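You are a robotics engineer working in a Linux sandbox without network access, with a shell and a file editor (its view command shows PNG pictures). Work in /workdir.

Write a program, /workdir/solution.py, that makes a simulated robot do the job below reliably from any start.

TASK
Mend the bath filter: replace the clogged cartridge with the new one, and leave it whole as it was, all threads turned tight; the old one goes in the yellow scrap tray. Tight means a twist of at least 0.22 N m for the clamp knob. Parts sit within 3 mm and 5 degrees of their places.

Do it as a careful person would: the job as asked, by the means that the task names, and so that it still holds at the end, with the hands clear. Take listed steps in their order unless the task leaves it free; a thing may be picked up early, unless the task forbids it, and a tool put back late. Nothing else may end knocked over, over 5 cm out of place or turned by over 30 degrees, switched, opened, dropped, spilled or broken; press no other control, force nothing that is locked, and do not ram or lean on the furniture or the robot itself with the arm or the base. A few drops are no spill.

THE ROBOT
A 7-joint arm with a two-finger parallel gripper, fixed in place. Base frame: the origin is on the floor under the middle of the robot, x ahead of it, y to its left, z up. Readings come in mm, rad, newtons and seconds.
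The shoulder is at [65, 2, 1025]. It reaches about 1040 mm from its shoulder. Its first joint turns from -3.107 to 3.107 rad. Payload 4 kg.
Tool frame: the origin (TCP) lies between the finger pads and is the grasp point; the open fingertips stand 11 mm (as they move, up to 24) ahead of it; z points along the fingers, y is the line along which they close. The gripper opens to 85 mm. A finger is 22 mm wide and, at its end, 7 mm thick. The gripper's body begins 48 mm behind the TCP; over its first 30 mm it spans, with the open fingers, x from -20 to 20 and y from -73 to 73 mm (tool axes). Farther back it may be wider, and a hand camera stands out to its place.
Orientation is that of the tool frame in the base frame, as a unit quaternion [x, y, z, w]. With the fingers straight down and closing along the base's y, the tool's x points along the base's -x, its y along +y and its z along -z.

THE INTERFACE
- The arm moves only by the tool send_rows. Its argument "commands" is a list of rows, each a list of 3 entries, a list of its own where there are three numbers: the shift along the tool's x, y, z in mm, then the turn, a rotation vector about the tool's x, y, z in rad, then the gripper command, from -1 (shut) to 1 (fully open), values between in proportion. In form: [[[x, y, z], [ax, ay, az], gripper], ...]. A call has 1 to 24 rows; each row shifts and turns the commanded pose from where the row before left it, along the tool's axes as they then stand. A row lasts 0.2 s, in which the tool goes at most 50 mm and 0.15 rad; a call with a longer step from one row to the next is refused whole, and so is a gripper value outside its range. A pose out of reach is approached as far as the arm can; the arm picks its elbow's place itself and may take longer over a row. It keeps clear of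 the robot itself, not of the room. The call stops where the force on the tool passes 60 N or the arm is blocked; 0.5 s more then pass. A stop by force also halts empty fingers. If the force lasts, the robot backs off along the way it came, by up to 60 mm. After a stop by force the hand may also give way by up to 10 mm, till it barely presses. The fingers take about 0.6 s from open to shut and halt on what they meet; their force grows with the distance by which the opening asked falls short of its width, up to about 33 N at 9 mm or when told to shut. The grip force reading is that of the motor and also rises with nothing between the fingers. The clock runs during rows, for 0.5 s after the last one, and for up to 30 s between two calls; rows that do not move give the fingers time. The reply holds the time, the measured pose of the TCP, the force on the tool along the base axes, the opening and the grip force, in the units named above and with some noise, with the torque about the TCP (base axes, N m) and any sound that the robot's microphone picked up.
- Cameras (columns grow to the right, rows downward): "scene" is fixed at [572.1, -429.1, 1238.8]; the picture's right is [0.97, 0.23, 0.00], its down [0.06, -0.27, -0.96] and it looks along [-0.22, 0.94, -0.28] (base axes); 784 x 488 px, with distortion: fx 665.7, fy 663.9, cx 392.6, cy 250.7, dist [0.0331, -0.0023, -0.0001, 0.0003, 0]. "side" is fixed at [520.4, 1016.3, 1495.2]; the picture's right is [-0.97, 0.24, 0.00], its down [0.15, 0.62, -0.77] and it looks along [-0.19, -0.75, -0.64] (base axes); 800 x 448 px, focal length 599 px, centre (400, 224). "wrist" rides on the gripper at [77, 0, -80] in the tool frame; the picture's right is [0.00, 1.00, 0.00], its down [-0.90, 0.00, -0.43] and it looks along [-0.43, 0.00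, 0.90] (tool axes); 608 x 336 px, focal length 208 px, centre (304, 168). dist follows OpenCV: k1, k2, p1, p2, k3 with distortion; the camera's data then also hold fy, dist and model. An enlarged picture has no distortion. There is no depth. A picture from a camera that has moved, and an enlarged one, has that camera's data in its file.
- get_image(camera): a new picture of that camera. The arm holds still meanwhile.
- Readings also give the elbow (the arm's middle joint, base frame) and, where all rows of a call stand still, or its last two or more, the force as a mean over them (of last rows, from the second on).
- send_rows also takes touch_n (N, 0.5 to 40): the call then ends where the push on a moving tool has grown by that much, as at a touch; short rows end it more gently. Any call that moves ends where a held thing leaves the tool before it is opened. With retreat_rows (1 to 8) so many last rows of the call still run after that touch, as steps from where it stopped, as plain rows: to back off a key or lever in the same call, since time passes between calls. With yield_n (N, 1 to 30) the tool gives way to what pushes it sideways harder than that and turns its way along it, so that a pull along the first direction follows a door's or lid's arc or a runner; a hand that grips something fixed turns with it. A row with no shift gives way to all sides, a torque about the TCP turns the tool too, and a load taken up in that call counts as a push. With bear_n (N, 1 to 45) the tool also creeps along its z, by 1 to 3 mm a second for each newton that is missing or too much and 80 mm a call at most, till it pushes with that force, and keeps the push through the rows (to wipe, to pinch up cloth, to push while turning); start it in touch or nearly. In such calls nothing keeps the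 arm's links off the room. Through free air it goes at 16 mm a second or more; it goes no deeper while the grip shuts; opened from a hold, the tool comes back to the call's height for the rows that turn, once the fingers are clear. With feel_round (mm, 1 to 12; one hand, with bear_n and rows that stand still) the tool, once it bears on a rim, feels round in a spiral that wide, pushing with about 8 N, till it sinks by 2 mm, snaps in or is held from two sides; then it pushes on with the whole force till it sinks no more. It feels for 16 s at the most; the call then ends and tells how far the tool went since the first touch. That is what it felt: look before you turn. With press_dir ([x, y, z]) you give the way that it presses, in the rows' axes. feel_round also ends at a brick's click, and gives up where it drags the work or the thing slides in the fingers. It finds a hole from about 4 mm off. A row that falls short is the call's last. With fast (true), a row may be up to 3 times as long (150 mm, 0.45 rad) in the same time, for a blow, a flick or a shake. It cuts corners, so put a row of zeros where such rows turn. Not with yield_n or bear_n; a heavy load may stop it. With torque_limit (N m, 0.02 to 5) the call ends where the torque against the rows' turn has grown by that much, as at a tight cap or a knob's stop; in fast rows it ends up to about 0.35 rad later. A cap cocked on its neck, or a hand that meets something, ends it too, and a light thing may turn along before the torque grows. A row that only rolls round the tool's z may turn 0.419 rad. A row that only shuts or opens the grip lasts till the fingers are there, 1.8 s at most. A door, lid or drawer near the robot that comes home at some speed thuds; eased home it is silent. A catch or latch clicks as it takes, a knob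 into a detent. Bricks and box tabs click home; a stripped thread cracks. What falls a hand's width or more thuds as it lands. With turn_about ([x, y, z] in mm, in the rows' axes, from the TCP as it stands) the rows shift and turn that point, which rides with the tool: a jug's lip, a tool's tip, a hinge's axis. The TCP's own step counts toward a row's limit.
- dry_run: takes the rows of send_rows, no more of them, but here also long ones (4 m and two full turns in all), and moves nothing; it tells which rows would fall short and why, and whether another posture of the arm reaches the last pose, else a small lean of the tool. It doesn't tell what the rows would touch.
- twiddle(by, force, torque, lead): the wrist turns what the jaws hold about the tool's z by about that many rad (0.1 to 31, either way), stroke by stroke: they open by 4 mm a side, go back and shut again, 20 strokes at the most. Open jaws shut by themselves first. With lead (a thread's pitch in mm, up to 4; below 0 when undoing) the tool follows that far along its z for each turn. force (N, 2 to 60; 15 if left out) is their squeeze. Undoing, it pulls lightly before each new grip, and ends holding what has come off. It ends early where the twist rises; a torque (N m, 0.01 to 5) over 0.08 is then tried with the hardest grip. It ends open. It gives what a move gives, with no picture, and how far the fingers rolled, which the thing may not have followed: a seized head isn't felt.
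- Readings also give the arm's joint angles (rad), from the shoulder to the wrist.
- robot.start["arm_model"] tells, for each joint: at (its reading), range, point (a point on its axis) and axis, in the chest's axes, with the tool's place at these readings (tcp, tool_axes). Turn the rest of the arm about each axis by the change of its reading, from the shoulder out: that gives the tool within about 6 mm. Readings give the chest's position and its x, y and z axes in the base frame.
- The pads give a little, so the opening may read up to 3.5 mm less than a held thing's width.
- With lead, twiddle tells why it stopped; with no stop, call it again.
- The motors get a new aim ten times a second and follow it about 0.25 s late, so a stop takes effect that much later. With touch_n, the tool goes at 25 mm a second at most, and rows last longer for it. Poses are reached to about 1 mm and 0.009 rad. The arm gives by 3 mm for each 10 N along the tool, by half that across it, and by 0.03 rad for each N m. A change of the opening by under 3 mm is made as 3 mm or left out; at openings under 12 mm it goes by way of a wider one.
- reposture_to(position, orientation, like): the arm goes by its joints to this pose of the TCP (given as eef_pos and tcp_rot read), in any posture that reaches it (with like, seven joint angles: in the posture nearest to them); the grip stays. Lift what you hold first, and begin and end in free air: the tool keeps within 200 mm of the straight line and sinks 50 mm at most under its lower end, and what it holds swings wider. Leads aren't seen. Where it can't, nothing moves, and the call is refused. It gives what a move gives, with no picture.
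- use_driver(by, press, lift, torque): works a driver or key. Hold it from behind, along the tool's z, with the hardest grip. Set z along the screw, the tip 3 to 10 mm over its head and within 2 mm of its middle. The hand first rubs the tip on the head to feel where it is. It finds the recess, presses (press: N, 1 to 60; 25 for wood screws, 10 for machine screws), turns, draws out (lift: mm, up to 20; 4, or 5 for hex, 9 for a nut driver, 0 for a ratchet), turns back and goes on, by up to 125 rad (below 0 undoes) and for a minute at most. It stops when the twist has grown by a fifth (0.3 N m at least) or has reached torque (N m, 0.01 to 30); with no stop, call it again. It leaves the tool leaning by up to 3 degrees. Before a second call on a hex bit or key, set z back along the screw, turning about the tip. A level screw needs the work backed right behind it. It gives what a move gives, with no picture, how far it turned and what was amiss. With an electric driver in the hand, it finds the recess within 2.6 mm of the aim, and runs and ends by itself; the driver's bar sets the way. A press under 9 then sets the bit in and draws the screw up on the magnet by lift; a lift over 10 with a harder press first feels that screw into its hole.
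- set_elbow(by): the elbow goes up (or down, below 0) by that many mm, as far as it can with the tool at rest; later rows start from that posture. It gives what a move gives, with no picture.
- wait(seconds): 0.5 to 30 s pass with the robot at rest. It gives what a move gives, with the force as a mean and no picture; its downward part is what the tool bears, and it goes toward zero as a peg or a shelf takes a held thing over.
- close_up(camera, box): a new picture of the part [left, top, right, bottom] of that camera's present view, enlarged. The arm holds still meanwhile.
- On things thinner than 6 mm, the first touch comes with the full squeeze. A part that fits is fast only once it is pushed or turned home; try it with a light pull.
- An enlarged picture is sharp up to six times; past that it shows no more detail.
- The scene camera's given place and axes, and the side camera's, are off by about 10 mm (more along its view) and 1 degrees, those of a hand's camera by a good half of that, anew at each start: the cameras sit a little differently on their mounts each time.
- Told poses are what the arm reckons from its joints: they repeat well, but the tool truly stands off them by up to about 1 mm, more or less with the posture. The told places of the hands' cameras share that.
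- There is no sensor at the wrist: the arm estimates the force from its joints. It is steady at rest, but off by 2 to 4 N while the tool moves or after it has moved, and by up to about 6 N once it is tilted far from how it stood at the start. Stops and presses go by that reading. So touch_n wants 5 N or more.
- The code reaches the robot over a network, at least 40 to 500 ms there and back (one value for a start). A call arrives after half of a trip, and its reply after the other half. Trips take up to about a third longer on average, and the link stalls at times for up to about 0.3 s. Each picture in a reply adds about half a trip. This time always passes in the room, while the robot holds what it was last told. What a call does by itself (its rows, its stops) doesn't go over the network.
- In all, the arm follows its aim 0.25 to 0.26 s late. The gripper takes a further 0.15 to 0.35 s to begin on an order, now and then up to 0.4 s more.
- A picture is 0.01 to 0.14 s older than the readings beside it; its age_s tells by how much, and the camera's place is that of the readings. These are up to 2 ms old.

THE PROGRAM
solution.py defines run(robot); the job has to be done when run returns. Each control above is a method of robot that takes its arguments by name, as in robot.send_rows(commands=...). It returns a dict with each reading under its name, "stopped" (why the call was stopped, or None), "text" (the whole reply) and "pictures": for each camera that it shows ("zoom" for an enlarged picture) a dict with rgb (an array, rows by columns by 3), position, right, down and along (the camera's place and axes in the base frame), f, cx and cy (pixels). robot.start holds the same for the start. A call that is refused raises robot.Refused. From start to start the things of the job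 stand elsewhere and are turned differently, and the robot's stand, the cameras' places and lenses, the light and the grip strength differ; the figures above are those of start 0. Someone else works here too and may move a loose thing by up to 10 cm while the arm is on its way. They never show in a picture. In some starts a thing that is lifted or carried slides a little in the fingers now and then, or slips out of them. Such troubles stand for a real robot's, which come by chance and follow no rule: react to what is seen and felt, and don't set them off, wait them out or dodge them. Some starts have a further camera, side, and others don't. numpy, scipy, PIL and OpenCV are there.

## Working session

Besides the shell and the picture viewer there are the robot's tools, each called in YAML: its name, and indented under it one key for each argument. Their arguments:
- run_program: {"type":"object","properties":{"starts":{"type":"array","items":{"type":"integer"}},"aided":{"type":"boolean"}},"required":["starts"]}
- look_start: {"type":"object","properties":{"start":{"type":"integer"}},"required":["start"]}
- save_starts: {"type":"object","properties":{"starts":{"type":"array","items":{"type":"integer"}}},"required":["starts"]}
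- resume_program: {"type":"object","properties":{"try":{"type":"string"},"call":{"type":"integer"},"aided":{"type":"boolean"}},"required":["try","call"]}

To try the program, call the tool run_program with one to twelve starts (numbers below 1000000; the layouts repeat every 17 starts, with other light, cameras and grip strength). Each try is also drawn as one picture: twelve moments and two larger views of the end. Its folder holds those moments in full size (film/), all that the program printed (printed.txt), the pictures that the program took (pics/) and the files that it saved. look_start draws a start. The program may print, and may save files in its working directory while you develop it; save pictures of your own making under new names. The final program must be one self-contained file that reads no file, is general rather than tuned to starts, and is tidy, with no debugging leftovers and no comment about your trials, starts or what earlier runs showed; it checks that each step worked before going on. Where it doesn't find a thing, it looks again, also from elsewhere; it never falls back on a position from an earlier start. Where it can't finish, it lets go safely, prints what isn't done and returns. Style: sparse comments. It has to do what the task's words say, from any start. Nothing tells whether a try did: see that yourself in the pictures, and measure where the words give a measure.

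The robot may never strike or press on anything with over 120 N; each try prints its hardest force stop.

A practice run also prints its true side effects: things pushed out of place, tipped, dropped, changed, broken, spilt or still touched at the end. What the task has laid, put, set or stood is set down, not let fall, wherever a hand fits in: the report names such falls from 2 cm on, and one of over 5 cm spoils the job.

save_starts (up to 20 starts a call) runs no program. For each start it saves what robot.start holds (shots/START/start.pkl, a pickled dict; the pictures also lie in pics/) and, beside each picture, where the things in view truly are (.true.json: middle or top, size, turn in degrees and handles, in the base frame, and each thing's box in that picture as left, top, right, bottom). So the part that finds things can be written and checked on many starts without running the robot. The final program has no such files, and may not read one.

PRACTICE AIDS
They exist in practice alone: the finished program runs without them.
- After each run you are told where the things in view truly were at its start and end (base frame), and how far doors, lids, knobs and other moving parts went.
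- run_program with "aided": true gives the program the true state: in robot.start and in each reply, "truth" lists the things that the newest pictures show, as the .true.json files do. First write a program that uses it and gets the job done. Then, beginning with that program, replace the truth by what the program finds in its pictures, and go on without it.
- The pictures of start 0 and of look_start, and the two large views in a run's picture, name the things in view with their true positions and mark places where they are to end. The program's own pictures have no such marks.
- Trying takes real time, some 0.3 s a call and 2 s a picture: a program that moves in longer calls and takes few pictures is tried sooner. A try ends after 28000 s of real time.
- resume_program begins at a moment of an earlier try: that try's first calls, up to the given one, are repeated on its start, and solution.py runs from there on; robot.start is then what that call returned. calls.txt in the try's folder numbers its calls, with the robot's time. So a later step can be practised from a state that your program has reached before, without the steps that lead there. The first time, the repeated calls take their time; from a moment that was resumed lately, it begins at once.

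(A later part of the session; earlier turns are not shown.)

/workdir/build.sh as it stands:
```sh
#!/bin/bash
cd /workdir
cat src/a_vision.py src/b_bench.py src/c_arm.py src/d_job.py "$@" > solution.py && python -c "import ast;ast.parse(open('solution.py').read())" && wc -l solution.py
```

```bash
cd /workdir; cat src/c_arm.py src/b_bench.py
```

```text
# ---------------------------------------------------------------- the arm

SHOULDER = np.array([65.0, 2.0, 1025.0])
WRIST, REACH = 310, 716     # from the TCP back to the wrist, and from there to the shoulder
FLIP = np.diag([1.0, -1.0, -1.0])
STILL = [0, 0, 0]
KNUCKLE_TINT = np.array([1.04, 0.98, 0.98])


class Mishap(Exception):
    """A step went wrong; it may be tried again."""


def aim(azimuth, lean=0.0, roll=0.0):
    """Fingers down and leaning towards the azimuth, where the camera also is unless rolled away."""
    return turn(azimuth * UP) @ turn([0, -lean, 0]) @ turn(roll * UP) @ FLIP


def bearing(p):
    return np.arctan2(p[1] - SHOULDER[1], p[0] - SHOULDER[0])


def yaw_of(R):
    _, _, z, w = Rotation.from_matrix(R).as_quat()
    return wrap(2 * np.arctan2(z, w))


def roll_of(tool):
    return wrap(yaw_of(tool.R @ FLIP) - bearing(tool.p))


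def excess(tool):
    """How far the pose lies outside the arm's reach, seen from above."""
    wrist = tool.p - WRIST * tool.axis - SHOULDER
    return np.hypot(*wrist[:2]) - np.sqrt(max(REACH ** 2 - wrist[2] ** 2, 0))


def within_reach(tool):
    return tool.shifted(-max(excess(tool), 0) * heading(bearing(tool.p - WRIST * tool.axis)))


def path(start, goal, step, spin):
    """Poses along a straight line, turning the way round that keeps the last joint off its stop."""
    change = goal.R @ start.R.T
    yaw = roll_of(goal) - roll_of(start) + wrap(bearing(goal.p) - bearing(start.p))
    yaw += wrap(yaw_of(change) - yaw)
    lean = Rotation.from_matrix(turn(-yaw * UP) @ change).as_rotvec()
    count = int(max(np.linalg.norm(goal.p - start.p) / step, np.hypot(yaw, np.linalg.norm(lean)) / spin)) + 1
    return [Pose(start.p + t * (goal.p - start.p), turn(t * yaw * UP) @ turn(t * lean) @ start.R)
            for t in np.linspace(0, 1, count + 1)[1:]]


@lru_cache(maxsize=16)
def hand_points(opening):
    """Points on the gripper, its camera and the wrist, in the tool's frame."""
    def box(*spans):
        axes = [np.linspace(low, high, int(abs(high - low) / 16) + 2) for low, high in spans]
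        return np.stack(np.meshgrid(*axes), -1).reshape(-1, 3)

    half, tip = opening / 2, fingertip(opening)
    finger = [box((-11, 11), (half, half + 8), (tip - 30, tip)), box((-16, 16), (half, half + 32), (-48, tip - 40))]
    ring = heading(np.linspace(0, 2 * np.pi, 12, endpoint=False))
    return np.vstack([*finger, *(points * [1, -1, 1] for points in finger),
                      box((-20, 20), (-73, 73), (-78, -48)), box((-62, 100), (-20, 20), (-112, -78)),
                      box((0, 85), (-45, 45), (-160, -145)), *(46 * ring - z * UP for z in range(110, 370, 25))])


class Arm:
    def __init__(self, robot):
        self.robot, self.reading, self.command = robot, robot.start, 1.0
        self.cameras = robot.start['pictures']
        self.eye = self.pose.inverse() @ camera_of(self.cameras['wrist'])
        self.mount, self.gains = np.zeros(6), np.ones(3)

    @property
    def pose(self):
        return Pose(self.reading['eef_pos'], Rotation.from_quat(self.reading['tcp_rot']).as_matrix())

    @property
    def opening(self):
        return self.reading['opening']

    def look(self, camera='wrist', box=None):
        reply = self.robot.close_up(camera=camera, box=box) if box else self.robot.get_image(camera=camera)
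        picture = reply['pictures']['zoom' if box else camera]
        return View(picture, self.mount, self.gains, self.pose, self.opening) if camera == 'wrist' else View(picture)

    def balance_colours(self):
        """Take out the wrist camera's colour cast, going by the open gripper's grey knuckles in its picture."""
        rgb = self.look().rgb / self.gains
        columns = abs(abs(np.linspace(-1, 1, rgb.shape[1])) - 0.56) < 0.12
        gains = (KNUCKLE_TINT / rgb[-len(rgb) // 7:, columns].mean((0, 1))) ** 0.8
        self.gains = gains / gains.min()

    def close_up(self, point, radius):
        lens = Lens((self.pose @ self.eye).nudged(self.mount), self.cameras['wrist'])
        return self.look('wrist', lens.box(point, radius))

    def send(self, rows, **limits):
        """Run the rows; True if one of the given limits ended them."""
        for i in range(0, len(rows), 24):
            self.reading = self.robot.send_rows(commands=rows[i:i + 24], **limits)
            why = self.reading['stopped']
            if why and (not limits or 'left the tool' in why):
                raise Mishap(why)
            if why:
                return True
        return False

    def row(self, change):
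        return [change.p.tolist(), Rotation.from_matrix(change.R).as_rotvec().tolist(), self.command]

    def rows(self, goals, step, spin):
        poses = [self.pose]
        for goal in goals:
            poses += path(poses[-1], goal, step, spin)
        return [self.row(a.inverse() @ b) for a, b in zip(poses, poses[1:])]

    def can_follow(self, goals):
        try:
            return 'would fall short' not in self.robot.dry_run(commands=self.rows(goals, 150, 0.5))
        except self.robot.Refused:
            return False

    def move(self, *goals, step=40):
        for goal in goals:
            if not self.pose.is_near(goal, 0.5, 0.005):
                self.send(self.rows([goal], step, 0.14))
            if not self.pose.is_near(goal, 12, 0.1):
                raise Mishap('the arm fell short')

    def settle(self, goal):
        for _ in range(2):
            self.move(goal, step=15)

    def touch(self, goal, force):
        """Move gently; True if something pushed back on the way."""
        return self.send(self.rows([goal], 20, 0.1), touch_n=force)

    def reposture(self, goal):
        like = [float(bearing(goal.p)), 0.36, 0, 1.2, 0, 1.22, 0]
        with suppress(self.robot.Refused):
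            self.reading = self.robot.reposture_to(
                position=goal.p.tolist(), orientation=Rotation.from_matrix(goal.R).as_quat().tolist(), like=like)
        self.move(goal)

    def grip(self, opening):
        command = min(opening, 85) / 42.5 - 1
        if command != self.command:
            self.command = command
            self.send([[STILL, STILL, command]])

    def shift(self, z):
        self.send([[[0, 0, z], STILL, self.command], [STILL, STILL, self.command], [STILL, STILL, self.command]])

    def roll(self, angle, rate=0.4, about=Pose(STILL, FLIP), **limits):
        """Turn clockwise, seen from above, round the z of a frame that rides with the tool."""
        count = int(abs(angle) / rate) + 1
        step = about @ Pose(STILL, turn(-angle / count * UP)) @ about.inverse()
        return self.send([self.row(step)] * count, **limits)


def red_patches(view):
    """Where the knob's top would be for each compact red patch, ranged by the patch's size."""
    count, _, stats, centres = cv2.connectedComponentsWithStats(np.uint8(view.likeness('red') > 0.5))
    for (_, _, width, height, area), centre in zip(stats[1:], centres[1:]):
        if area > max(60, 0.55 * width * height) and max(width, height) < 2 * min(width, height):
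            yield view.at_depth(centre, view.f * 43 / width) + 10 * UP


def has_blue_under(view, top):
    pixels = view.project(top - np.arange(25, 165, 4.0)[:, None] * UP)
    return np.sum(sample(view.likeness('blue'), pixels) * view.frames(pixels)) > 1.5


# ---------------------------------------------------------------- the bench

CELL = 4.0
KNOB_TOP, STUD_TOP, TRAY_TOP = 194, 180, 35
SEATS = {KNOB: KNOB_TOP, BOWL: 168, OLD: 144, NEW: 144}
# where a part's lowest point can rest: on the bench, on the filter's base, or caught on what stands there
FLOORS = {KNOB: (0, 36, 168), BOWL: (0, 36, 93), OLD: (0, 36, 44), NEW: (0, 36, 44)}
BASE_RADIUS, TRAY_HALF = 105, np.array([75.0, 70.0])


def grown(image, by):
    size = 2 * int(np.ceil(by / CELL)) + 1
    return cv2.dilate(image, cv2.getStructuringElement(cv2.MORPH_ELLIPSE, (size, size)))


class Bench:
    """A map of the bench round the filter's foot, and where the parts were last seen."""

    def __init__(self, foot):
        self.foot, self.z = foot, foot[2]
        steps = np.arange(-700, 700, CELL)
        self.points = foot + np.stack(np.meshgrid(steps, steps, [0]), -1)[:, :, 0]
        self.bare = np.zeros(self.points.shape[:2], bool)
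        self.pale = self.bare.copy()
        self.extent = np.zeros(self.bare.shape, np.uint8)
        self.tray = None
        self.poses = {part: self.seat(part) for part in (KNOB, BOWL, OLD)}

    def seat(self, part):
        return Pose(self.foot + SEATS[part] * UP)

    def on_stud(self, pose):
        return apart(pose.p, self.foot) < 15 and pose.tilt < 0.3

    def at_seat_height(self, part, pose):
        return pose.tilt < 0.06 and abs(pose.p[2] - self.z - SEATS[part]) < 3

    def is_seated(self, part):
        return self.on_stud(self.poses[part]) and self.at_seat_height(part, self.poses[part])

    def record(self, part, pose):
        """Note a part's pose; one that stands at the height of its seat also tells where the filter is."""
        if self.at_seat_height(part, pose):
            off = (pose.p - self.foot) * [1, 1, 0]
            off *= 1 if np.linalg.norm(off) > 3 else 0.25
            self.poses.update({other: at.shifted(off) for other, at in self.poses.items() if self.on_stud(at)})
            self.foot = self.foot + off
        self.poses[part] = pose

    def bears(self, points, floor):
        """Whether there is anything at that height for a part to rest on."""
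        return self.lookup(self.extent, points) > 0 if floor == self.z else apart(points, self.foot) < BASE_RADIUS + 25

    def in_tray(self, part):
        return np.all(abs(self.tray.local(self.poses[part].at(part.hull()))[:, :2]) < TRAY_HALF + 4)

    def cells(self, points):
        index = np.round((points[..., :2] - self.points[0, 0, :2]) / CELL).astype(np.int32)
        return np.clip(index, 0, len(self.points) - 1)

    def lookup(self, grid, points):
        index = self.cells(points)
        return grid[index[..., 1], index[..., 0]]

    def flatten(self, view, image, height=0):
        """The picture laid onto the map, 0 where the camera doesn't see it."""
        points = self.points + height * UP
        return sample(image, view.project(points)) * view.shows(points)

    def bare_in(self, view):
        """Which cells have the colour that prevails round the filter."""
        green, warm, light = (self.flatten(view, c) for c in (view.green, view.warm, view.light))
        distance = apart(self.points, self.foot)
        around = (light > 0) & (distance > 100) & (distance < 220)
        return ((abs(green - np.median(green[around])) < 0.05) & (abs(warm - np.median(warm[around])) < 0.2)
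                & (light > np.median(light[around]) - 0.7))

    def note(self, view):
        self.bare |= cv2.medianBlur(np.uint8(self.bare_in(view)), 5) > 0
        self.pale |= self.flatten(view, view.likeness('white')) > 0.3
        patches, _ = cv2.findContours(np.uint8(self.bare), cv2.RETR_EXTERNAL, cv2.CHAIN_APPROX_SIMPLE)
        cv2.fillConvexPoly(self.extent, cv2.convexHull(max(patches, key=cv2.contourArea)), 1)

    def find_tray(self, view, near, radius):
        """The yellow rectangle of the tray's size that stands out best (or None), and its merit."""
        yellow = self.flatten(view, view.likeness('yellow'), TRAY_TOP / 2)
        other = self.flatten(view, ramp(view.green, 0, 0.04) * ramp(-view.warm, -0.3, -0.2), TRAY_TOP / 2)
        steps = np.arange(-120, 121, CELL)
        window = np.stack(np.meshgrid(steps, steps, [0]), -1)[:, :, 0]
        best, merit = None, 0.35
        for yaw in np.radians(np.arange(0, 180, 6)):
            out = np.max(abs(window @ turn(yaw * UP))[..., :2] - TRAY_HALF, -1)
            kernel = np.float32(1.0 * (out < 4) - 1.0 * (out >= 4) * (out < 24)) / np.sum(out < 4)
            rating = cv2.filter2D(yellow - 0.5 * other, -1, kernel) * (apart(self.points, near) < radius)
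            if rating.max() > merit:
                best, merit = Pose(self.points.reshape(-1, 3)[rating.argmax()], turn(yaw * UP)), rating.max()
        return best, merit

    def relief(self, without=None, clutter=45):
        """The height of what stands on each cell; unknown things count as clutter, pale ones as cloth."""
        heights = np.float32(np.where(self.bare, 0, np.where(self.pale, clutter / 3, clutter)))

        def stamp(points, draw=cv2.fillConvexPoly):
            mask = np.zeros_like(heights)
            draw(mask, cv2.convexHull(self.cells(points)), float(points[:, 2].max() - self.z))
            np.maximum(heights, mask, out=heights)

        ring = heading(np.linspace(0, 2 * np.pi, 16, endpoint=False))
        if self.tray:
            corners = self.tray.at([[x * TRAY_HALF[0], y * TRAY_HALF[1], TRAY_TOP] for x in (-1, 1) for y in (-1, 1)])
            heights[apart(self.points, self.tray.p) < 130] = 0
            stamp(corners, lambda mask, hull, z: cv2.polylines(mask, [hull], True, z, 2))
        if without not in self.poses or not self.on_stud(self.poses[without]):
            stamp(self.foot + 8 * ring + STUD_TOP * UP)
        for part, pose in self.poses.items():
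            if part is not without:
                stamp(pose.at(part.hull()))
        return heights + self.z

    def clear_away(self, part):
        """Mark as bare the patch that a part covers or hides."""
        self.bare |= (apart(self.points, self.poses[part].p) < 60) & (apart(self.points, self.foot) > BASE_RADIUS)

    def avoid(self, point):
        self.bare &= apart(self.points, point) > 25

    def free_spots(self, part):
        """Places to stand a part on, first those that are roomy and well in from the bench's edge."""
        relief, out, away = self.relief(part), apart(self.points, SHOULDER), apart(self.points, self.foot)
        empty = self.bare & (relief == self.z) & (away > BASE_RADIUS)
        room, tall, edge = (cv2.distanceTransform(np.uint8(cells), cv2.DIST_L2, 5) * CELL
                            for cells in (empty, relief < self.z + 50, self.extent))
        rating = (np.minimum(room, 75) + 0.5 * np.minimum(tall, 130) + 0.4 * np.minimum(edge, 130 + part.height)
                  - 0.05 * away - 3 * abs(out - np.clip(out, 400, 690 - 0.2 * part.height)))
        rating[room < max(part.solid)[0] + 20] = -np.inf
        for _ in range(5):
            if np.isfinite(rating.max()):
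                spot = self.points.reshape(-1, 3)[rating.argmax()]
                rating[apart(self.points, spot) < 60] = -np.inf
                yield spot
```

```bash
cd /workdir; cat src/a_vision.py; cat dev/drops.py /tmp/seed.py; cat dev/sub.py
```

```text
"""Mend the bath filter: knob off, bowl off, swap the cartridge, bowl on, knob tight.

Lengths are in mm, angles in rad. A part's frame lies in the middle of its top face, z along its axis.
"""
from contextlib import suppress
from dataclasses import dataclass
from functools import lru_cache

import cv2
import numpy as np
from scipy.spatial.transform import Rotation

UP = np.array([0.0, 0.0, 1.0])


# ---------------------------------------------------------------- geometry

def turn(vector):
    return Rotation.from_rotvec(vector).as_matrix()


def unit(v):
    return v / np.maximum(np.linalg.norm(v, axis=-1, keepdims=True), 1e-9)


def heading(angle):
    return np.stack([np.cos(angle), np.sin(angle), 0 * angle], -1)


def wrap(angle, period=2 * np.pi):
    return (angle + period / 2) % period - period / 2


def apart(a, b):
    return np.linalg.norm((a - b)[..., :2], axis=-1)


def swing(a, b):
    """The shortest rotation that takes direction a to direction b."""
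    normal = np.cross(a, b)
    return turn(unit(normal) * np.arctan2(np.linalg.norm(normal), a @ b))


class Pose:
    def __init__(self, p, R=np.eye(3)):
        self.p, self.R = np.array(p, float), np.array(R, float)

    def __matmul__(self, other):
        return Pose(self.at(other.p), self.R @ other.R)

    def at(self, points):
        return np.asarray(points) @ self.R.T + self.p

    def local(self, points):
        return (points - self.p) @ self.R

    def inverse(self):
        return Pose(-self.p @ self.R, self.R.T)

    def shifted(self, by):
        return Pose(self.p + by, self.R)

    def nudged(self, twist):
        return self @ Pose(twist[:3], turn(twist[3:6]))

    def is_near(self, other, distance, angle):
        return (np.linalg.norm(other.p - self.p) < distance
                and Rotation.from_matrix(other.R @ self.R.T).magnitude() < angle)

    @property
    def axis(self):
        return self.R[:, 2]

    @property
    def tilt(self):
        return np.arccos(np.clip(self.R[2, 2], -1, 1))


# ---------------------------------------------------------------- the parts

@dataclass(frozen=True)
class Part:
    name: str
    colour: str
    height: float
    drums: tuple      # visible cylinders: (radius, top, bottom)
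    bores: tuple      # visible holes: (radius, z)
    solid: tuple      # outer profile: (radius, z)
    width: float      # where it is gripped
    grip: float       # depth of the pads under the top face
    rests: tuple      # tilts at which it can lie
    reversible: bool = False

    @property
    def radius(self):
        return self.drums[0][0]

    def rise(self, tilt):
        """Height of the top's middle over the part's lowest point."""
        return max(r * np.sin(tilt) - z * np.cos(tilt) for r, z in self.solid)

    def middle(self, pose):
        return pose.at([0, 0, -self.height / 2])

    def reversed(self, pose):
        return pose.nudged([0, 0, -self.height, np.pi, 0, 0])

    def hull(self):
        ring = heading(np.linspace(0, 2 * np.pi, 12, endpoint=False))
        return np.vstack([r * ring + z * UP for r, z in self.solid])


KNOB = Part('clamp knob', 'red', 26, ((21, -2, -18),), (),
            ((21, 0), (21, -19), (10, -26)), 42, 12, (0, 0.59, np.pi / 2, np.pi))
BOWL = Part('filter bowl', 'blue', 132, ((19, 0, -20), (41.6, -124, -131.3)), ((4.7, 0),),
            ((19, 0), (41.5, -22), (41.5, -132)), 38, 6, (0, np.pi / 2))
OLD, NEW = (Part(name, colour, 100, ((28, 0, -99.5),), ((12.85, 0), (12.85, -99.5)),
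                 ((28, 0), (28, -100)), 56, 16, (0, np.pi / 2), True)
            for name, colour in (('clogged cartridge', 'brown'), ('new cartridge', 'white')))


def lobed_rings():
    a = np.linspace(0, 2 * np.pi, 360, endpoint=False)
    ring = 21.05 * (1 + 0.07 * np.cos(6 * a))[:, None] * heading(a)
    return np.vstack([0.82 * ring, ring - 3.9 * UP, ring - 18.2 * UP])


KNOB_POINTS = lobed_rings()


def outline(part, eyes, count):
    """Edge points, their tangents and their visibility, for each eye given in the part's frame."""
    ring = heading(np.linspace(0, 2 * np.pi, count, endpoint=False))
    along = np.cross(UP, ring)
    points, tangents, seen = [], [], []

    def add(P, T, visible):
        shape = (len(eyes), P.shape[-2])
        points.append(np.broadcast_to(P, shape + (3,)))
        tangents.append(np.broadcast_to(T, shape + (3,)))
        seen.append(np.broadcast_to(visible, shape))

    height, out = eyes[:, 2:], np.linalg.norm(eyes[:, :2], axis=1, keepdims=True)
    bearing = np.arctan2(eyes[:, 1:2], eyes[:, :1])
    for radius, top, bottom in part.drums:
        facing = eyes @ ring.T > radius
        add(radius * ring + top * UP, along, facing | (height > top))
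        add(radius * ring + bottom * UP, along, facing | (height < bottom))
        z = np.linspace(top, bottom, int(count * (top - bottom) / (6 * radius)) + 2)[1:-1]
        for side in (-1, 1):
            flank = bearing + side * np.arccos(np.minimum(radius / np.maximum(out, 1e-6), 1))
            add(radius * heading(flank) + z[:, None] * UP, UP, out > 1.3 * radius)
    for radius, z in part.bores:
        add(radius * ring[::2] + z * UP, along[::2], height > 15 if z == 0 else height < z - 15)
    return np.concatenate(points, 1), np.concatenate(tangents, 1), np.concatenate(seen, 1)


# ---------------------------------------------------------------- pictures

def sample(image, pixels):
    flat = pixels.reshape(-1, 2).astype(np.float32)
    padded = np.pad(flat, ((0, -len(flat) % 1024), (0, 0))).reshape(-1, 1024, 2)
    values = cv2.remap(image, padded, None, cv2.INTER_LINEAR, borderMode=cv2.BORDER_REPLICATE)
    return values.reshape((-1,) + image.shape[2:])[:len(flat)].reshape(pixels.shape[:-1] + image.shape[2:])


def ramp(x, low, high):
    return np.clip((x - low) / (high - low), 0, 1).astype(np.float32)


def fingertip(opening):
    """How far the fingertips stand ahead of the TCP."""
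    return np.interp(opening, [0, 20, 40, 56, 70, 85], [24, 23.7, 22, 19.5, 16, 11])


class Lens:
    def __init__(self, camera, picture):
        self.camera, self.f = camera, picture['f']
        self.centre, self.size = np.array([picture['cx'], picture['cy']]), np.array(picture['rgb'].shape[1::-1])

    def project(self, points, camera=None):
        q = (camera or self.camera).local(points)
        return q[..., :2] / np.maximum(q[..., 2:], 1) * self.f + self.centre - 0.5

    def at_depth(self, pixel, depth):
        return self.camera.at(np.r_[(pixel + 0.5 - self.centre) / self.f, 1] * depth)

    def scale(self, points):
        """Pixels per mm."""
        return self.f / np.maximum(self.camera.local(points)[..., 2], 1)

    def frames(self, pixels):
        return np.all((pixels > 2) & (pixels < self.size - 3), -1)

    def box(self, point, radius):
        """The part of the picture that shows a ball round the point."""
        half = self.size / 2 * np.clip(2 * radius * self.scale(point) / self.size[1], 1 / 6, 0.98)
        middle = np.clip(self.project(point), half, self.size - half)
        return [int(x) for x in np.r_[middle - half, middle + half]]


def camera_of(picture):
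    axes = np.array([picture['right'], picture['down'], picture['along']]).T
    return Pose(picture['position'], Rotation.from_matrix(axes).as_matrix())


class View(Lens):
    """A picture with its camera; for the wrist camera also the hand that is in it."""

    def __init__(self, picture, mount=np.zeros(6), gains=1.0, hand=None, opening=85.0):
        self.told = camera_of(picture)
        super().__init__(self.told.nudged(mount), picture)
        self.hand, self.opening = hand, opening
        self.rgb = cv2.GaussianBlur(np.float32(np.minimum(gains * picture['rgb'], 255)), (0, 0), 1.0)
        r, g, b = cv2.split(np.log(self.rgb + 10))
        self.light, self.green, self.warm = (r + g + b) / 3, g - (r + b) / 2, r - b

    def shows(self, points):
        """Which points are in the picture and not behind a finger."""
        inside = self.frames(self.project(points))
        if self.hand is not None:
            eye, q = self.hand.local(self.camera.p), self.hand.local(points)
            for x in (12, 4, -4, -12):
                share = (eye[0] - x) / np.maximum(eye[0] - q[..., 0], 1e-3)
                back = fingertip(self.opening) + 2 - (eye[2] + share * (q[..., 2] - eye[2]))
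                out = abs(eye[1] + share * (q[..., 1] - eye[1])) - self.opening / 2
                inside &= ~((share < 1) & (back > 0) & (out > -1) & (out < 10 + 0.6 * back))
        return inside

    def likeness(self, colour):
        green, warm = self.green, self.warm
        if colour == 'red':
            return ramp(-green, 0.08, 0.2) * ramp(warm, 0.15, 0.35)
        if colour == 'blue':
            return ramp(-warm, 0.15, 0.35)
        if colour == 'yellow':
            return ramp(green, 0.2, 0.35) * ramp(warm, 0.6, 0.9)
        if colour == 'brown':
            return ramp(warm, 0.25, 0.4) * ramp(green, -0.06, -0.02) * ramp(-green, -0.25, -0.17)
        grey = ramp(-abs(green + 0.01), -0.07, -0.04) * ramp(-abs(warm - 0.03), -0.25, -0.15)
        return grey * ramp(self.light, 4.2, 4.9)

    def contrast(self, colour):
        """Channels in which the edges of a thing of that colour stand out, against the local brightness."""
        mix = {'red': [[0.8, -0.8, 0], [0, 0, 0], [0, 0, 0]],
               'blue': [[0.2, 0.2, 0.2], [-1.2, 0, 1.2], [0, 0, 0]],
               'brown': [[0.33, 0.33, 0.33], [-1, 2, -1], [1, 0, -1]],
               'white': [[0.33, 0.33, 0.33], [-2, 4, -2], [0.7, 0, -0.7]]}[colour]
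        return cv2.merge([*cv2.split(self.rgb @ np.float32(mix).T), self.rgb.mean(-1) + 10])


# ---------------------------------------------------------------- fitting parts to pictures

def normals_at(view, points, tangents):
    d = unit(view.project(points + 0.2 * tangents) - view.project(points))
    return np.stack([d[..., 1], -d[..., 0]], -1)


def knob_edges(pose, view):
    """The knob's outermost points in each direction; side-on, they are spread along its straight edges."""
    normals = heading(np.linspace(0, 2 * np.pi, 121))[:, :2]
    points = KNOB_POINTS[np.argmax(view.project(pose.at(KNOB_POINTS)) @ normals.T, 0)]
    if abs(unit(view.camera.p - pose.p) @ pose.axis) > 0.5:
        return points[1:], normals[1:]
    along = np.r_[0, np.cumsum(np.linalg.norm(np.diff(view.project(pose.at(points)), axis=0), axis=1))]
    even = np.linspace(0, along[-1], 121)[1:]
    return np.stack([np.interp(even, along, c) for c in points.T], -1), normals[np.searchsorted(along, even)]


def expected_edges(part, pose, view):
    if part is KNOB:
        points, normals = knob_edges(pose, view)
    else:
        points, tangents, seen = (a[0] for a in outline(part, pose.local(view.camera.p)[None], 72))
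        points = points[seen]
        normals = normals_at(view, pose.at(points), tangents[seen] @ pose.R.T)
    shown = view.shows(pose.at(points))
    return points[shown], normals[shown]


def nearest_edges(image, pixels, normals, span):
    """The offset along each normal of the best edge within span pixels, and its strength."""
    steps = np.arange(-np.ceil(span) - 2, np.ceil(span) + 3)
    across = normals[:, ::-1] * [1, -1]
    line = pixels[:, None] + steps[:, None] * normals[:, None]
    profile = np.mean([sample(image, line + k * across[:, None]) for k in (-1.5, 0, 1.5)], 0)
    slope = np.linalg.norm(profile[:, 2:, :3] - profile[:, :-2, :3], axis=-1) / profile[..., 3].mean(1)[:, None]
    left, mid, right = slope[:, :-2], slope[:, 1:-1], slope[:, 2:]
    merit = np.sqrt(np.minimum(mid, 0.4)) * np.exp(-(steps[2:-2] / span) ** 2) * ((mid >= left) & (mid > right))
    best = np.arange(len(pixels)), merit.argmax(1)
    peak = (right - left)[best] / np.maximum(2 * (2 * mid - left - right)[best], 1e-6)
    return steps[2:-2][best[1]] + np.clip(peak, -0.5, 0.5), ramp(mid[best], 0.015, 0.08) * (merit[best] > 0)


def refine(part, pose, views, slack=(20, 0.3), spans=(5, 3, 1.5, 0.8, 0.6), calibrate=False):
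    """Fit the pose to the edges in the views; slack is how far (mm, rad) it may stray from the guess.

    Returns the pose, the share of its outline that lies on edges, and the camera's mounting error.
    """
    images = [view.contrast(part.colour) for view in views]
    spin, mount = 1 if part is KNOB else 1e-4, [10] * 3 + [0.02] * 3 if calibrate else []
    prior = np.array([slack[0]] * 3 + [slack[1]] * 2 + [spin] + mount)
    x, share, stiffness = np.zeros(len(prior)), 0.0, np.diag(3 / prior ** 2)
    if part is KNOB and abs(pose.axis[2]) < 0.3:    # on its rim, the knob's size tells little about its range
        sight = unit(pose.local(views[0].camera.p))
        stiffness[:3, :3] += 100 * np.outer(sight, sight)
    for span in spans:
        now, found = pose.nudged(x), []
        for view, image in zip(views, images):
            if calibrate:
                view.camera = view.told.nudged(x[6:])
            points, normals = expected_edges(part, now, view)
            if len(points) < 12:
                return pose, 0.0, x[6:]
            pixels, scale = view.project(now.at(points)), float(view.scale(now.p))
            offsets, strength = nearest_edges(image, pixels, normals, max(span * scale, 2))
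            tolerance = max(span * scale / 3, 0.6)
            found.append((view, points, normals, np.sum(pixels * normals, 1) + offsets, strength, tolerance))

        def misses(x):
            moved = pose.nudged(x)
            return [(np.sum(view.project(moved.at(points), view.told.nudged(x[6:]) if calibrate else None)
                            * normals, 1) - target) / tolerance
                    for view, points, normals, target, _, tolerance in found]

        strengths = np.concatenate([f[4] for f in found])
        for _ in range(4):
            miss = np.concatenate(misses(x))
            weight = strengths / (1 + miss ** 2)
            J = np.stack([(np.concatenate(misses(x + 1e-4 * e)) - miss) / 1e-4 for e in np.eye(len(x))], 1)
            x = x - np.linalg.solve(J.T * weight @ J + stiffness, J.T * weight @ miss + stiffness @ x)
        share = np.mean(strengths * (abs(np.concatenate(misses(x))) < 1.5))
    return pose.nudged(x), share, x[6:]


def colour_match(part, view, tops, turns):
    """How well the picture's colours suit each of many poses; the knob's dark boss tells its two faces apart."""
    radius, top, bottom = part.drums[0]
    ring = heading(np.linspace(0, 2 * np.pi, 8, endpoint=False))
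    body = np.vstack([0.72 * radius * ring + (top + share * (bottom - top)) * UP for share in (0.02, 0.3, 0.85)])
    points = body @ turns.transpose(0, 2, 1) + tops[:, None]
    likeness, weight = view.likeness(part.colour), view.shows(points)
    alike, light = (sample(image, view.project(points)) for image in (likeness, view.light))
    if part is KNOB:    # glare on its glossy top says little against it
        weight = weight * (1 - 0.85 * ramp(light, 5.0, 5.25) * (1 - alike))
    match = np.sum(alike * weight, 1) / np.maximum(weight.sum(1), 8)
    if part is not KNOB:
        return match
    boss = 6.5 * ring - 24 * UP
    sight = (view.camera.p - tops[:, None]) @ turns - boss
    hidden = (sight[..., 2] > 0) & (apart(boss * sight[..., 2:], -6 * sight) < radius * sight[..., 2])
    pixels = view.project(boss @ turns.transpose(0, 2, 1) + tops[:, None])
    darker = np.median(light, 1)[:, None] - sample(view.light, pixels)
    red = sample(likeness, pixels)
    return match * np.sqrt(np.where(hidden, red, (1 - red) * ramp(darker, -0.4, 0)).mean(1))


def scores(part, view, tops, turns, blur):
    """How well the picture's edges and colours suit each of many poses."""
    sigma = max(0.7, blur * float(view.scale(tops.mean(0))))
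    image = cv2.GaussianBlur(view.contrast(part.colour), (0, 0), sigma)
    dy, dx = (d[..., :3] * (2 + 2 * sigma) / image[..., 3:] for d in np.gradient(image, axis=(0, 1)))
    tensor = cv2.merge([np.sum(a * b, -1) for a, b in ((dx, dx), (dx, dy), (dy, dy))])
    result = []
    for i in range(0, len(tops), 2000):
        p, R = tops[i:i + 2000, None], turns[i:i + 2000].transpose(0, 2, 1)
        points, tangents, seen = outline(part, ((view.camera.p - p) @ R.transpose(0, 2, 1))[:, 0], 24)
        points = points @ R + p
        pixels = view.project(points)
        nx, ny = np.moveaxis(normals_at(view, points, tangents @ R), -1, 0)
        xx, xy, yy = np.moveaxis(sample(tensor, pixels), -1, 0)
        across = np.maximum(xx * nx * nx + 2 * xy * nx * ny + yy * ny * ny, 0)
        edge = ramp(np.sqrt(across), 0.03, 0.3) * (across / (xx + yy + 1e-6)) ** 2 * view.frames(pixels)
        colour = colour_match(part, view, tops[i:i + 2000], turns[i:i + 2000])
        result.append(np.sum(edge * seen, 1) / seen.sum(1) * colour ** 2)
    return np.concatenate(result)


def verified(part, pose, view, slack=(20, 0.2), span=5):
    """The refined pose and its merit, which is 0 if the picture doesn't bear it out."""
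    spins = (0, 0.35, -0.35) if part is KNOB else (0,)
    pose, share, _ = max((refine(part, pose.nudged([0, 0, 0, 0, 0, spin]), [view], slack, (span, 3, 1.5, 0.8, 0.6))
                          for spin in spins), key=lambda fit: fit[1])
    colour = colour_match(part, view, pose.p[None], pose.R[None])[0]
    return pose, share * colour * (share > 0.5 and colour > 0.5)


def search(part, view, near, radius, floors, tilts, possible):
    """The best pose of the part at rest on any of the floors within the radius (or None), and its merit."""
    depth = (part.drums[0][1] + part.drums[0][2]) / 2
    steps = np.arange(-radius, radius + 1, 4.0)
    grid = np.stack(np.meshgrid(steps, steps, [0]), -1).reshape(-1, 3)
    grid = grid[np.linalg.norm(grid, axis=1) <= radius] + near * [1, 1, 0]
    side = int(part.radius * view.scale(np.r_[near[:2], floors[0] + 30])) | 1
    patches = cv2.blur(view.likeness(part.colour), (side, side))
    tops, turns = [], []
    for floor in floors:
        for tilt in tilts:
            middles = grid + (floor + part.rise(tilt) + depth * np.cos(tilt)) * UP
            pixels = view.project(middles)
            middles = middles[(sample(patches, pixels) > 0.3) & view.frames(pixels)]
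            for way in np.radians(np.arange(0, 180 if part.reversible else 360, 12)) if 0 < tilt < 3 else [0.0]:
                R = turn(way * UP) @ turn([0, tilt, 0])
                found = middles - depth * R[:, 2]
                tops.append(found[possible(found - part.height / 2 * R[:, 2], floor)])
                turns.append(np.broadcast_to(R, (len(tops[-1]), 3, 3)))
    tops, turns = np.concatenate(tops), np.concatenate(turns)
    rating = scores(part, view, tops, turns, 2.0) if len(tops) else np.zeros(1)
    best, merit, least = None, 0, max(0.06, 0.4 * rating.max())
    for _ in range(8):
        i = rating.argmax()
        if rating[i] < least:
            break
        pose, value = verified(part, Pose(tops[i], turns[i]), view, (4, 0.15), 4)
        if value > merit + 0.02:
            best, merit = pose, value
        rating[(np.linalg.norm(tops - tops[i], axis=1) < 12) & (turns[:, :, 2] @ turns[i, :, 2] > 0.85)] = 0
    return best, merit


# ================= dev: deliberate drops
import random
JOB = []
_init = Job.__init__
def init(self, robot): _init(self, robot); JOB.append(self)
Job.__init__ = init
SAVED = []
_search = search
def search(part, view, *a):
    out = _search(part, view, *a)
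    if DROPPED:
        SAVED.append(dict(part=part.name, view=dict(rgb=view.raw, position=view.camera.p, right=view.camera.R[:, 0], down=view.camera.R[:, 1], along=view.camera.R[:, 2], f=view.f, cx=view.centre[0], cy=view.centre[1]), hand=(view.hand.p, view.hand.R), opening=view.opening, args=a[:4], truth=TRUTH.get(part.name), out=out[0] and (out[0].p, out[0].R)))
        pickle.dump(SAVED, open('searches.pkl', 'wb'))
    return out
_vinit = View.__init__
def vinit(self, picture, *a): _vinit(self, picture, *a); self.raw = np.uint8(np.minimum(picture['rgb'] * (a[1] if len(a) > 1 else 1), 255))
View.__init__ = vinit
DROPPED = []
_carry, _send = Job.carry, Arm.send
STATE = dict(left=None, n=0)
def carry(self, *a, **k):
    if 'rng' not in STATE:
        STATE['rng'] = random.Random(int(self.arm.cameras['scene']['rgb'].sum()) + SEED)
        STATE['plan'] = set(STATE['rng'].sample(range(1, 5), DROPS)) | ALWAYS
    step = STEP[0]
    if step in STATE['plan'] and self.bench.poses[self.held].tilt < 0.15:
        STATE['plan'].discard(step); STATE['left'] = STATE['rng'].randint(1, 12)
    try: return _carry(self, *a, **k)
    finally: STATE['left'] = None
def send(self, rows, **limits):
    if STATE['left'] is None or limits: return _send(self, rows, **limits)
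    if len(rows) <= STATE['left']:
        STATE['left'] -= len(rows); return _send(self, rows)
    k, STATE['left'] = STATE['left'], None
    part = JOB[0].held
    g = min(part.width + 12, 85) / 42.5 - 1
    _send(self, rows[:k] + [[r[0], r[1], g] for r in rows[k:k + 3]])
    _send(self, [[STILL, STILL, -1]])
    DROPPED.append(part.name); print('DROP', part.name, r1(self.pose.p, 0))
    raise Mishap('test drop')
Job.carry, Arm.send = carry, send
STEP = [-3]
_persist = Job.persist
def persist(self, *a): STEP[0] += 1; return _persist(self, *a)
Job.persist = persist
SEED, DROPS, ALWAYS = 1, 1, {0, 5}
def sub(f,a,b):
    f='/workdir/src/'+f; s=open(f).read(); assert s.count(a)==1,(f,a,s.count(a)); open(f,'w').write(s.replace(a,b))
```

```bash
cd /workdir; cat dev/harness.py; ls runs | tail -20; ls dev
```

```text
# ================= dev harness
import pickle, time, traceback, builtins
LOG = open('log.txt', 'w')
TRUTH = {}
T0 = time.time()
def log(*a):
    LOG.write(' '.join(str(x) for x in a) + '\n'); LOG.flush()
def print(*a):
    log('PRINT', *a); builtins.print(*a)
def r1(x, n=1): return np.round(np.array(x, float), n).tolist()
def fmt(x):
    if isinstance(x, Pose): return f'P{r1(x.p)}/{np.degrees(x.tilt):.1f}'
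    if isinstance(x, Part): return x.name
    if isinstance(x, np.ndarray): return str(r1(x, 2)) if x.size < 8 else 'arr'
    if isinstance(x, (list, tuple)): return '(' + ' '.join(fmt(y) for y in x[:3]) + ')'
    if isinstance(x, (float, np.floating)): return f'{x:.2f}'
    if isinstance(x, View): return 'view'
    return str(x)[:60]
class Spy:
    def __init__(s, robot):
        s.r = robot; s.start = robot.start; s.Refused = robot.Refused; s.n = 0; s.pics = 0; s.base = None
        for t in robot.start.get('truth', []): TRUTH[t['name']] = t
    def __getattr__(s, name):
        def call(**kw):
            try: l = getattr(s.r, name)(**kw)
            except s.Refused as e:
                log('   REFUSED', name, e); raise
            s.n += 1
            for t in l.get('truth') or []: TRUTH[t['name']] = t
            b = TRUTH.get('filter base')
            if b and (b['centre'], b['yaw']) != getattr(s, 'base', None) : s.base = (b['centre'], b['yaw']); log('BASE', s.base)
            opts = {k: v for k, v in kw.items() if k not in ('commands', 'orientation', 'like')}
            if name in ('get_image', 'close_up'):
                s.pics += 1; log(f'   #{s.n} pic{s.pics}', opts)
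            elif name == 'dry_run': log(f'   #{s.n} dry', l['text'][:150])
            elif name != 'wait':
                extra = [k[:60] + ':' + str(v)[:110] for k, v in l.items() if k not in ('stopped', 'text', 'time', 'eef_pos', 'tcp_rot', 'force', 'wrist_torque', 'opening', 'gripper_force', 'joint angles', 'elbow', 'chest position', 'chest axes', 'truth', 'pictures', 'mean force') and not k.startswith(('joints allow', 'stopped'))]
                log(f'   #{s.n}', name[:4], len(kw.get('commands', [])), opts or '', 't', l['time'], l['eef_pos'], 'F', l['force'], l['wrist_torque'][2], 'o', l['opening'], l['gripper_force'], 'j', r1(l['joint angles']), (l['stopped'] or '')[:70], *extra)
            return l
        return call
def err(part, pose):
    t = TRUTH.get(part.name)
    if not t or not isinstance(pose, Pose): return ''
    return f"ERR {r1(pose.at([0, 0, -part.height / 2]) - t['centre'])} tilt {t['tilt']} yaw {t['yaw']}"
def trace(cls, name):
    f = getattr(cls, name)
    def g(self, *a, **k):
        if name not in QUIET: log(name, *[fmt(x) for x in a])
        try: out = f(self, *a, **k)
        except Mishap as e:
            log(' !!', name, e); raise
        part = a[0] if a and isinstance(a[0], Part) else getattr(self, 'held', None)
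        if out is not None or name in QUIET: log(' ->', name, fmt(part), fmt(out), err(part, out) if part else '', *MERIT[-1:] * (name in QUIET))
        if name == 'calibrate': log('FOOT', r1(self.bench.foot), 'mount', r1(self.arm.mount, 3), 'gains', r1(self.arm.gains, 3), err(KNOB, self.bench.seat(KNOB)))
        if name == 'survey':
            log('TRAY', fmt(self.bench.tray), TRUTH.get('yellow scrap tray'))
            cv2.imwrite('relief.png', np.uint8(np.clip((self.bench.relief() - self.bench.z) * 2, 0, 255))[::-1])
        return out
    setattr(cls, name, g)
QUIET = ('inspect', 'check_hold', 'spot')
MERIT = []
_verified = verified
def verified(*a, **k):
    out = _verified(*a, **k); c = colour_match(a[0], a[2], out[0].p[None], out[0].R[None])[0]; MERIT.append(f'm{out[1]:.2f}c{c:.2f}'); MERIT[:] = [' '.join(' '.join(MERIT).split()[-3:])]; return out
for n in ('sight_knob calibrate survey inspect spot locate approach lift check_hold take carry touch_down release park scrap bring_to_stud lower_over_stud secure fit '
          'seize_knob knob_is_free undo_knob start_thread refit_knob turn_tight recover is_scrapped locate_tray stand_back').split():
    if hasattr(Job, n): trace(Job, n)
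_run = run
def run(robot):
    spy = Spy(robot)
    try: _run(spy)
    except Exception:
        log(traceback.format_exc()); builtins.print(traceback.format_exc()[-600:])
    log('END', TRUTH, 'calls', spy.n, 'pics', spy.pics, 'cpu', time.process_time(), 'real', time.time() - T0)
036_start615
036_start616
036_start617
036_start618
036_start619
036_start620
036_start621
036_start622
037_start10
037_start11
037_start14
037_start15
037_start16
037_start4
037_start401
037_start402
037_start403
037_start7
037_start8
037_start9
aid.py
base.py
calall.py
cast.py
cast2.py
cast3.py
data.py
drops.py
e1.py
errs.py
findtest.py
fk.py
gl2.py
gl3.py
gl4.py
glare.py
grips.py
harness.py
knobfit.py
knobfit2.py
margins.py
mm.py
mont.py
mounts.pkl
ortho.py
parks.py
parts.py
pp.py
shapefit.py
shift.py
sm.py
srch.py
srch2.py
sub.py
sumaid.py
tight.sh
wide.py
```

```bash
cd /workdir; ./build.sh; cp solution.py /tmp/solution_038.py; rm -rf /tmp/src_038; cp -r src /tmp/src_038; grep -c "dev" solution.py; awk 'length>120' solution.py | wc -l
```

```text
1331 solution.py
0
0
```

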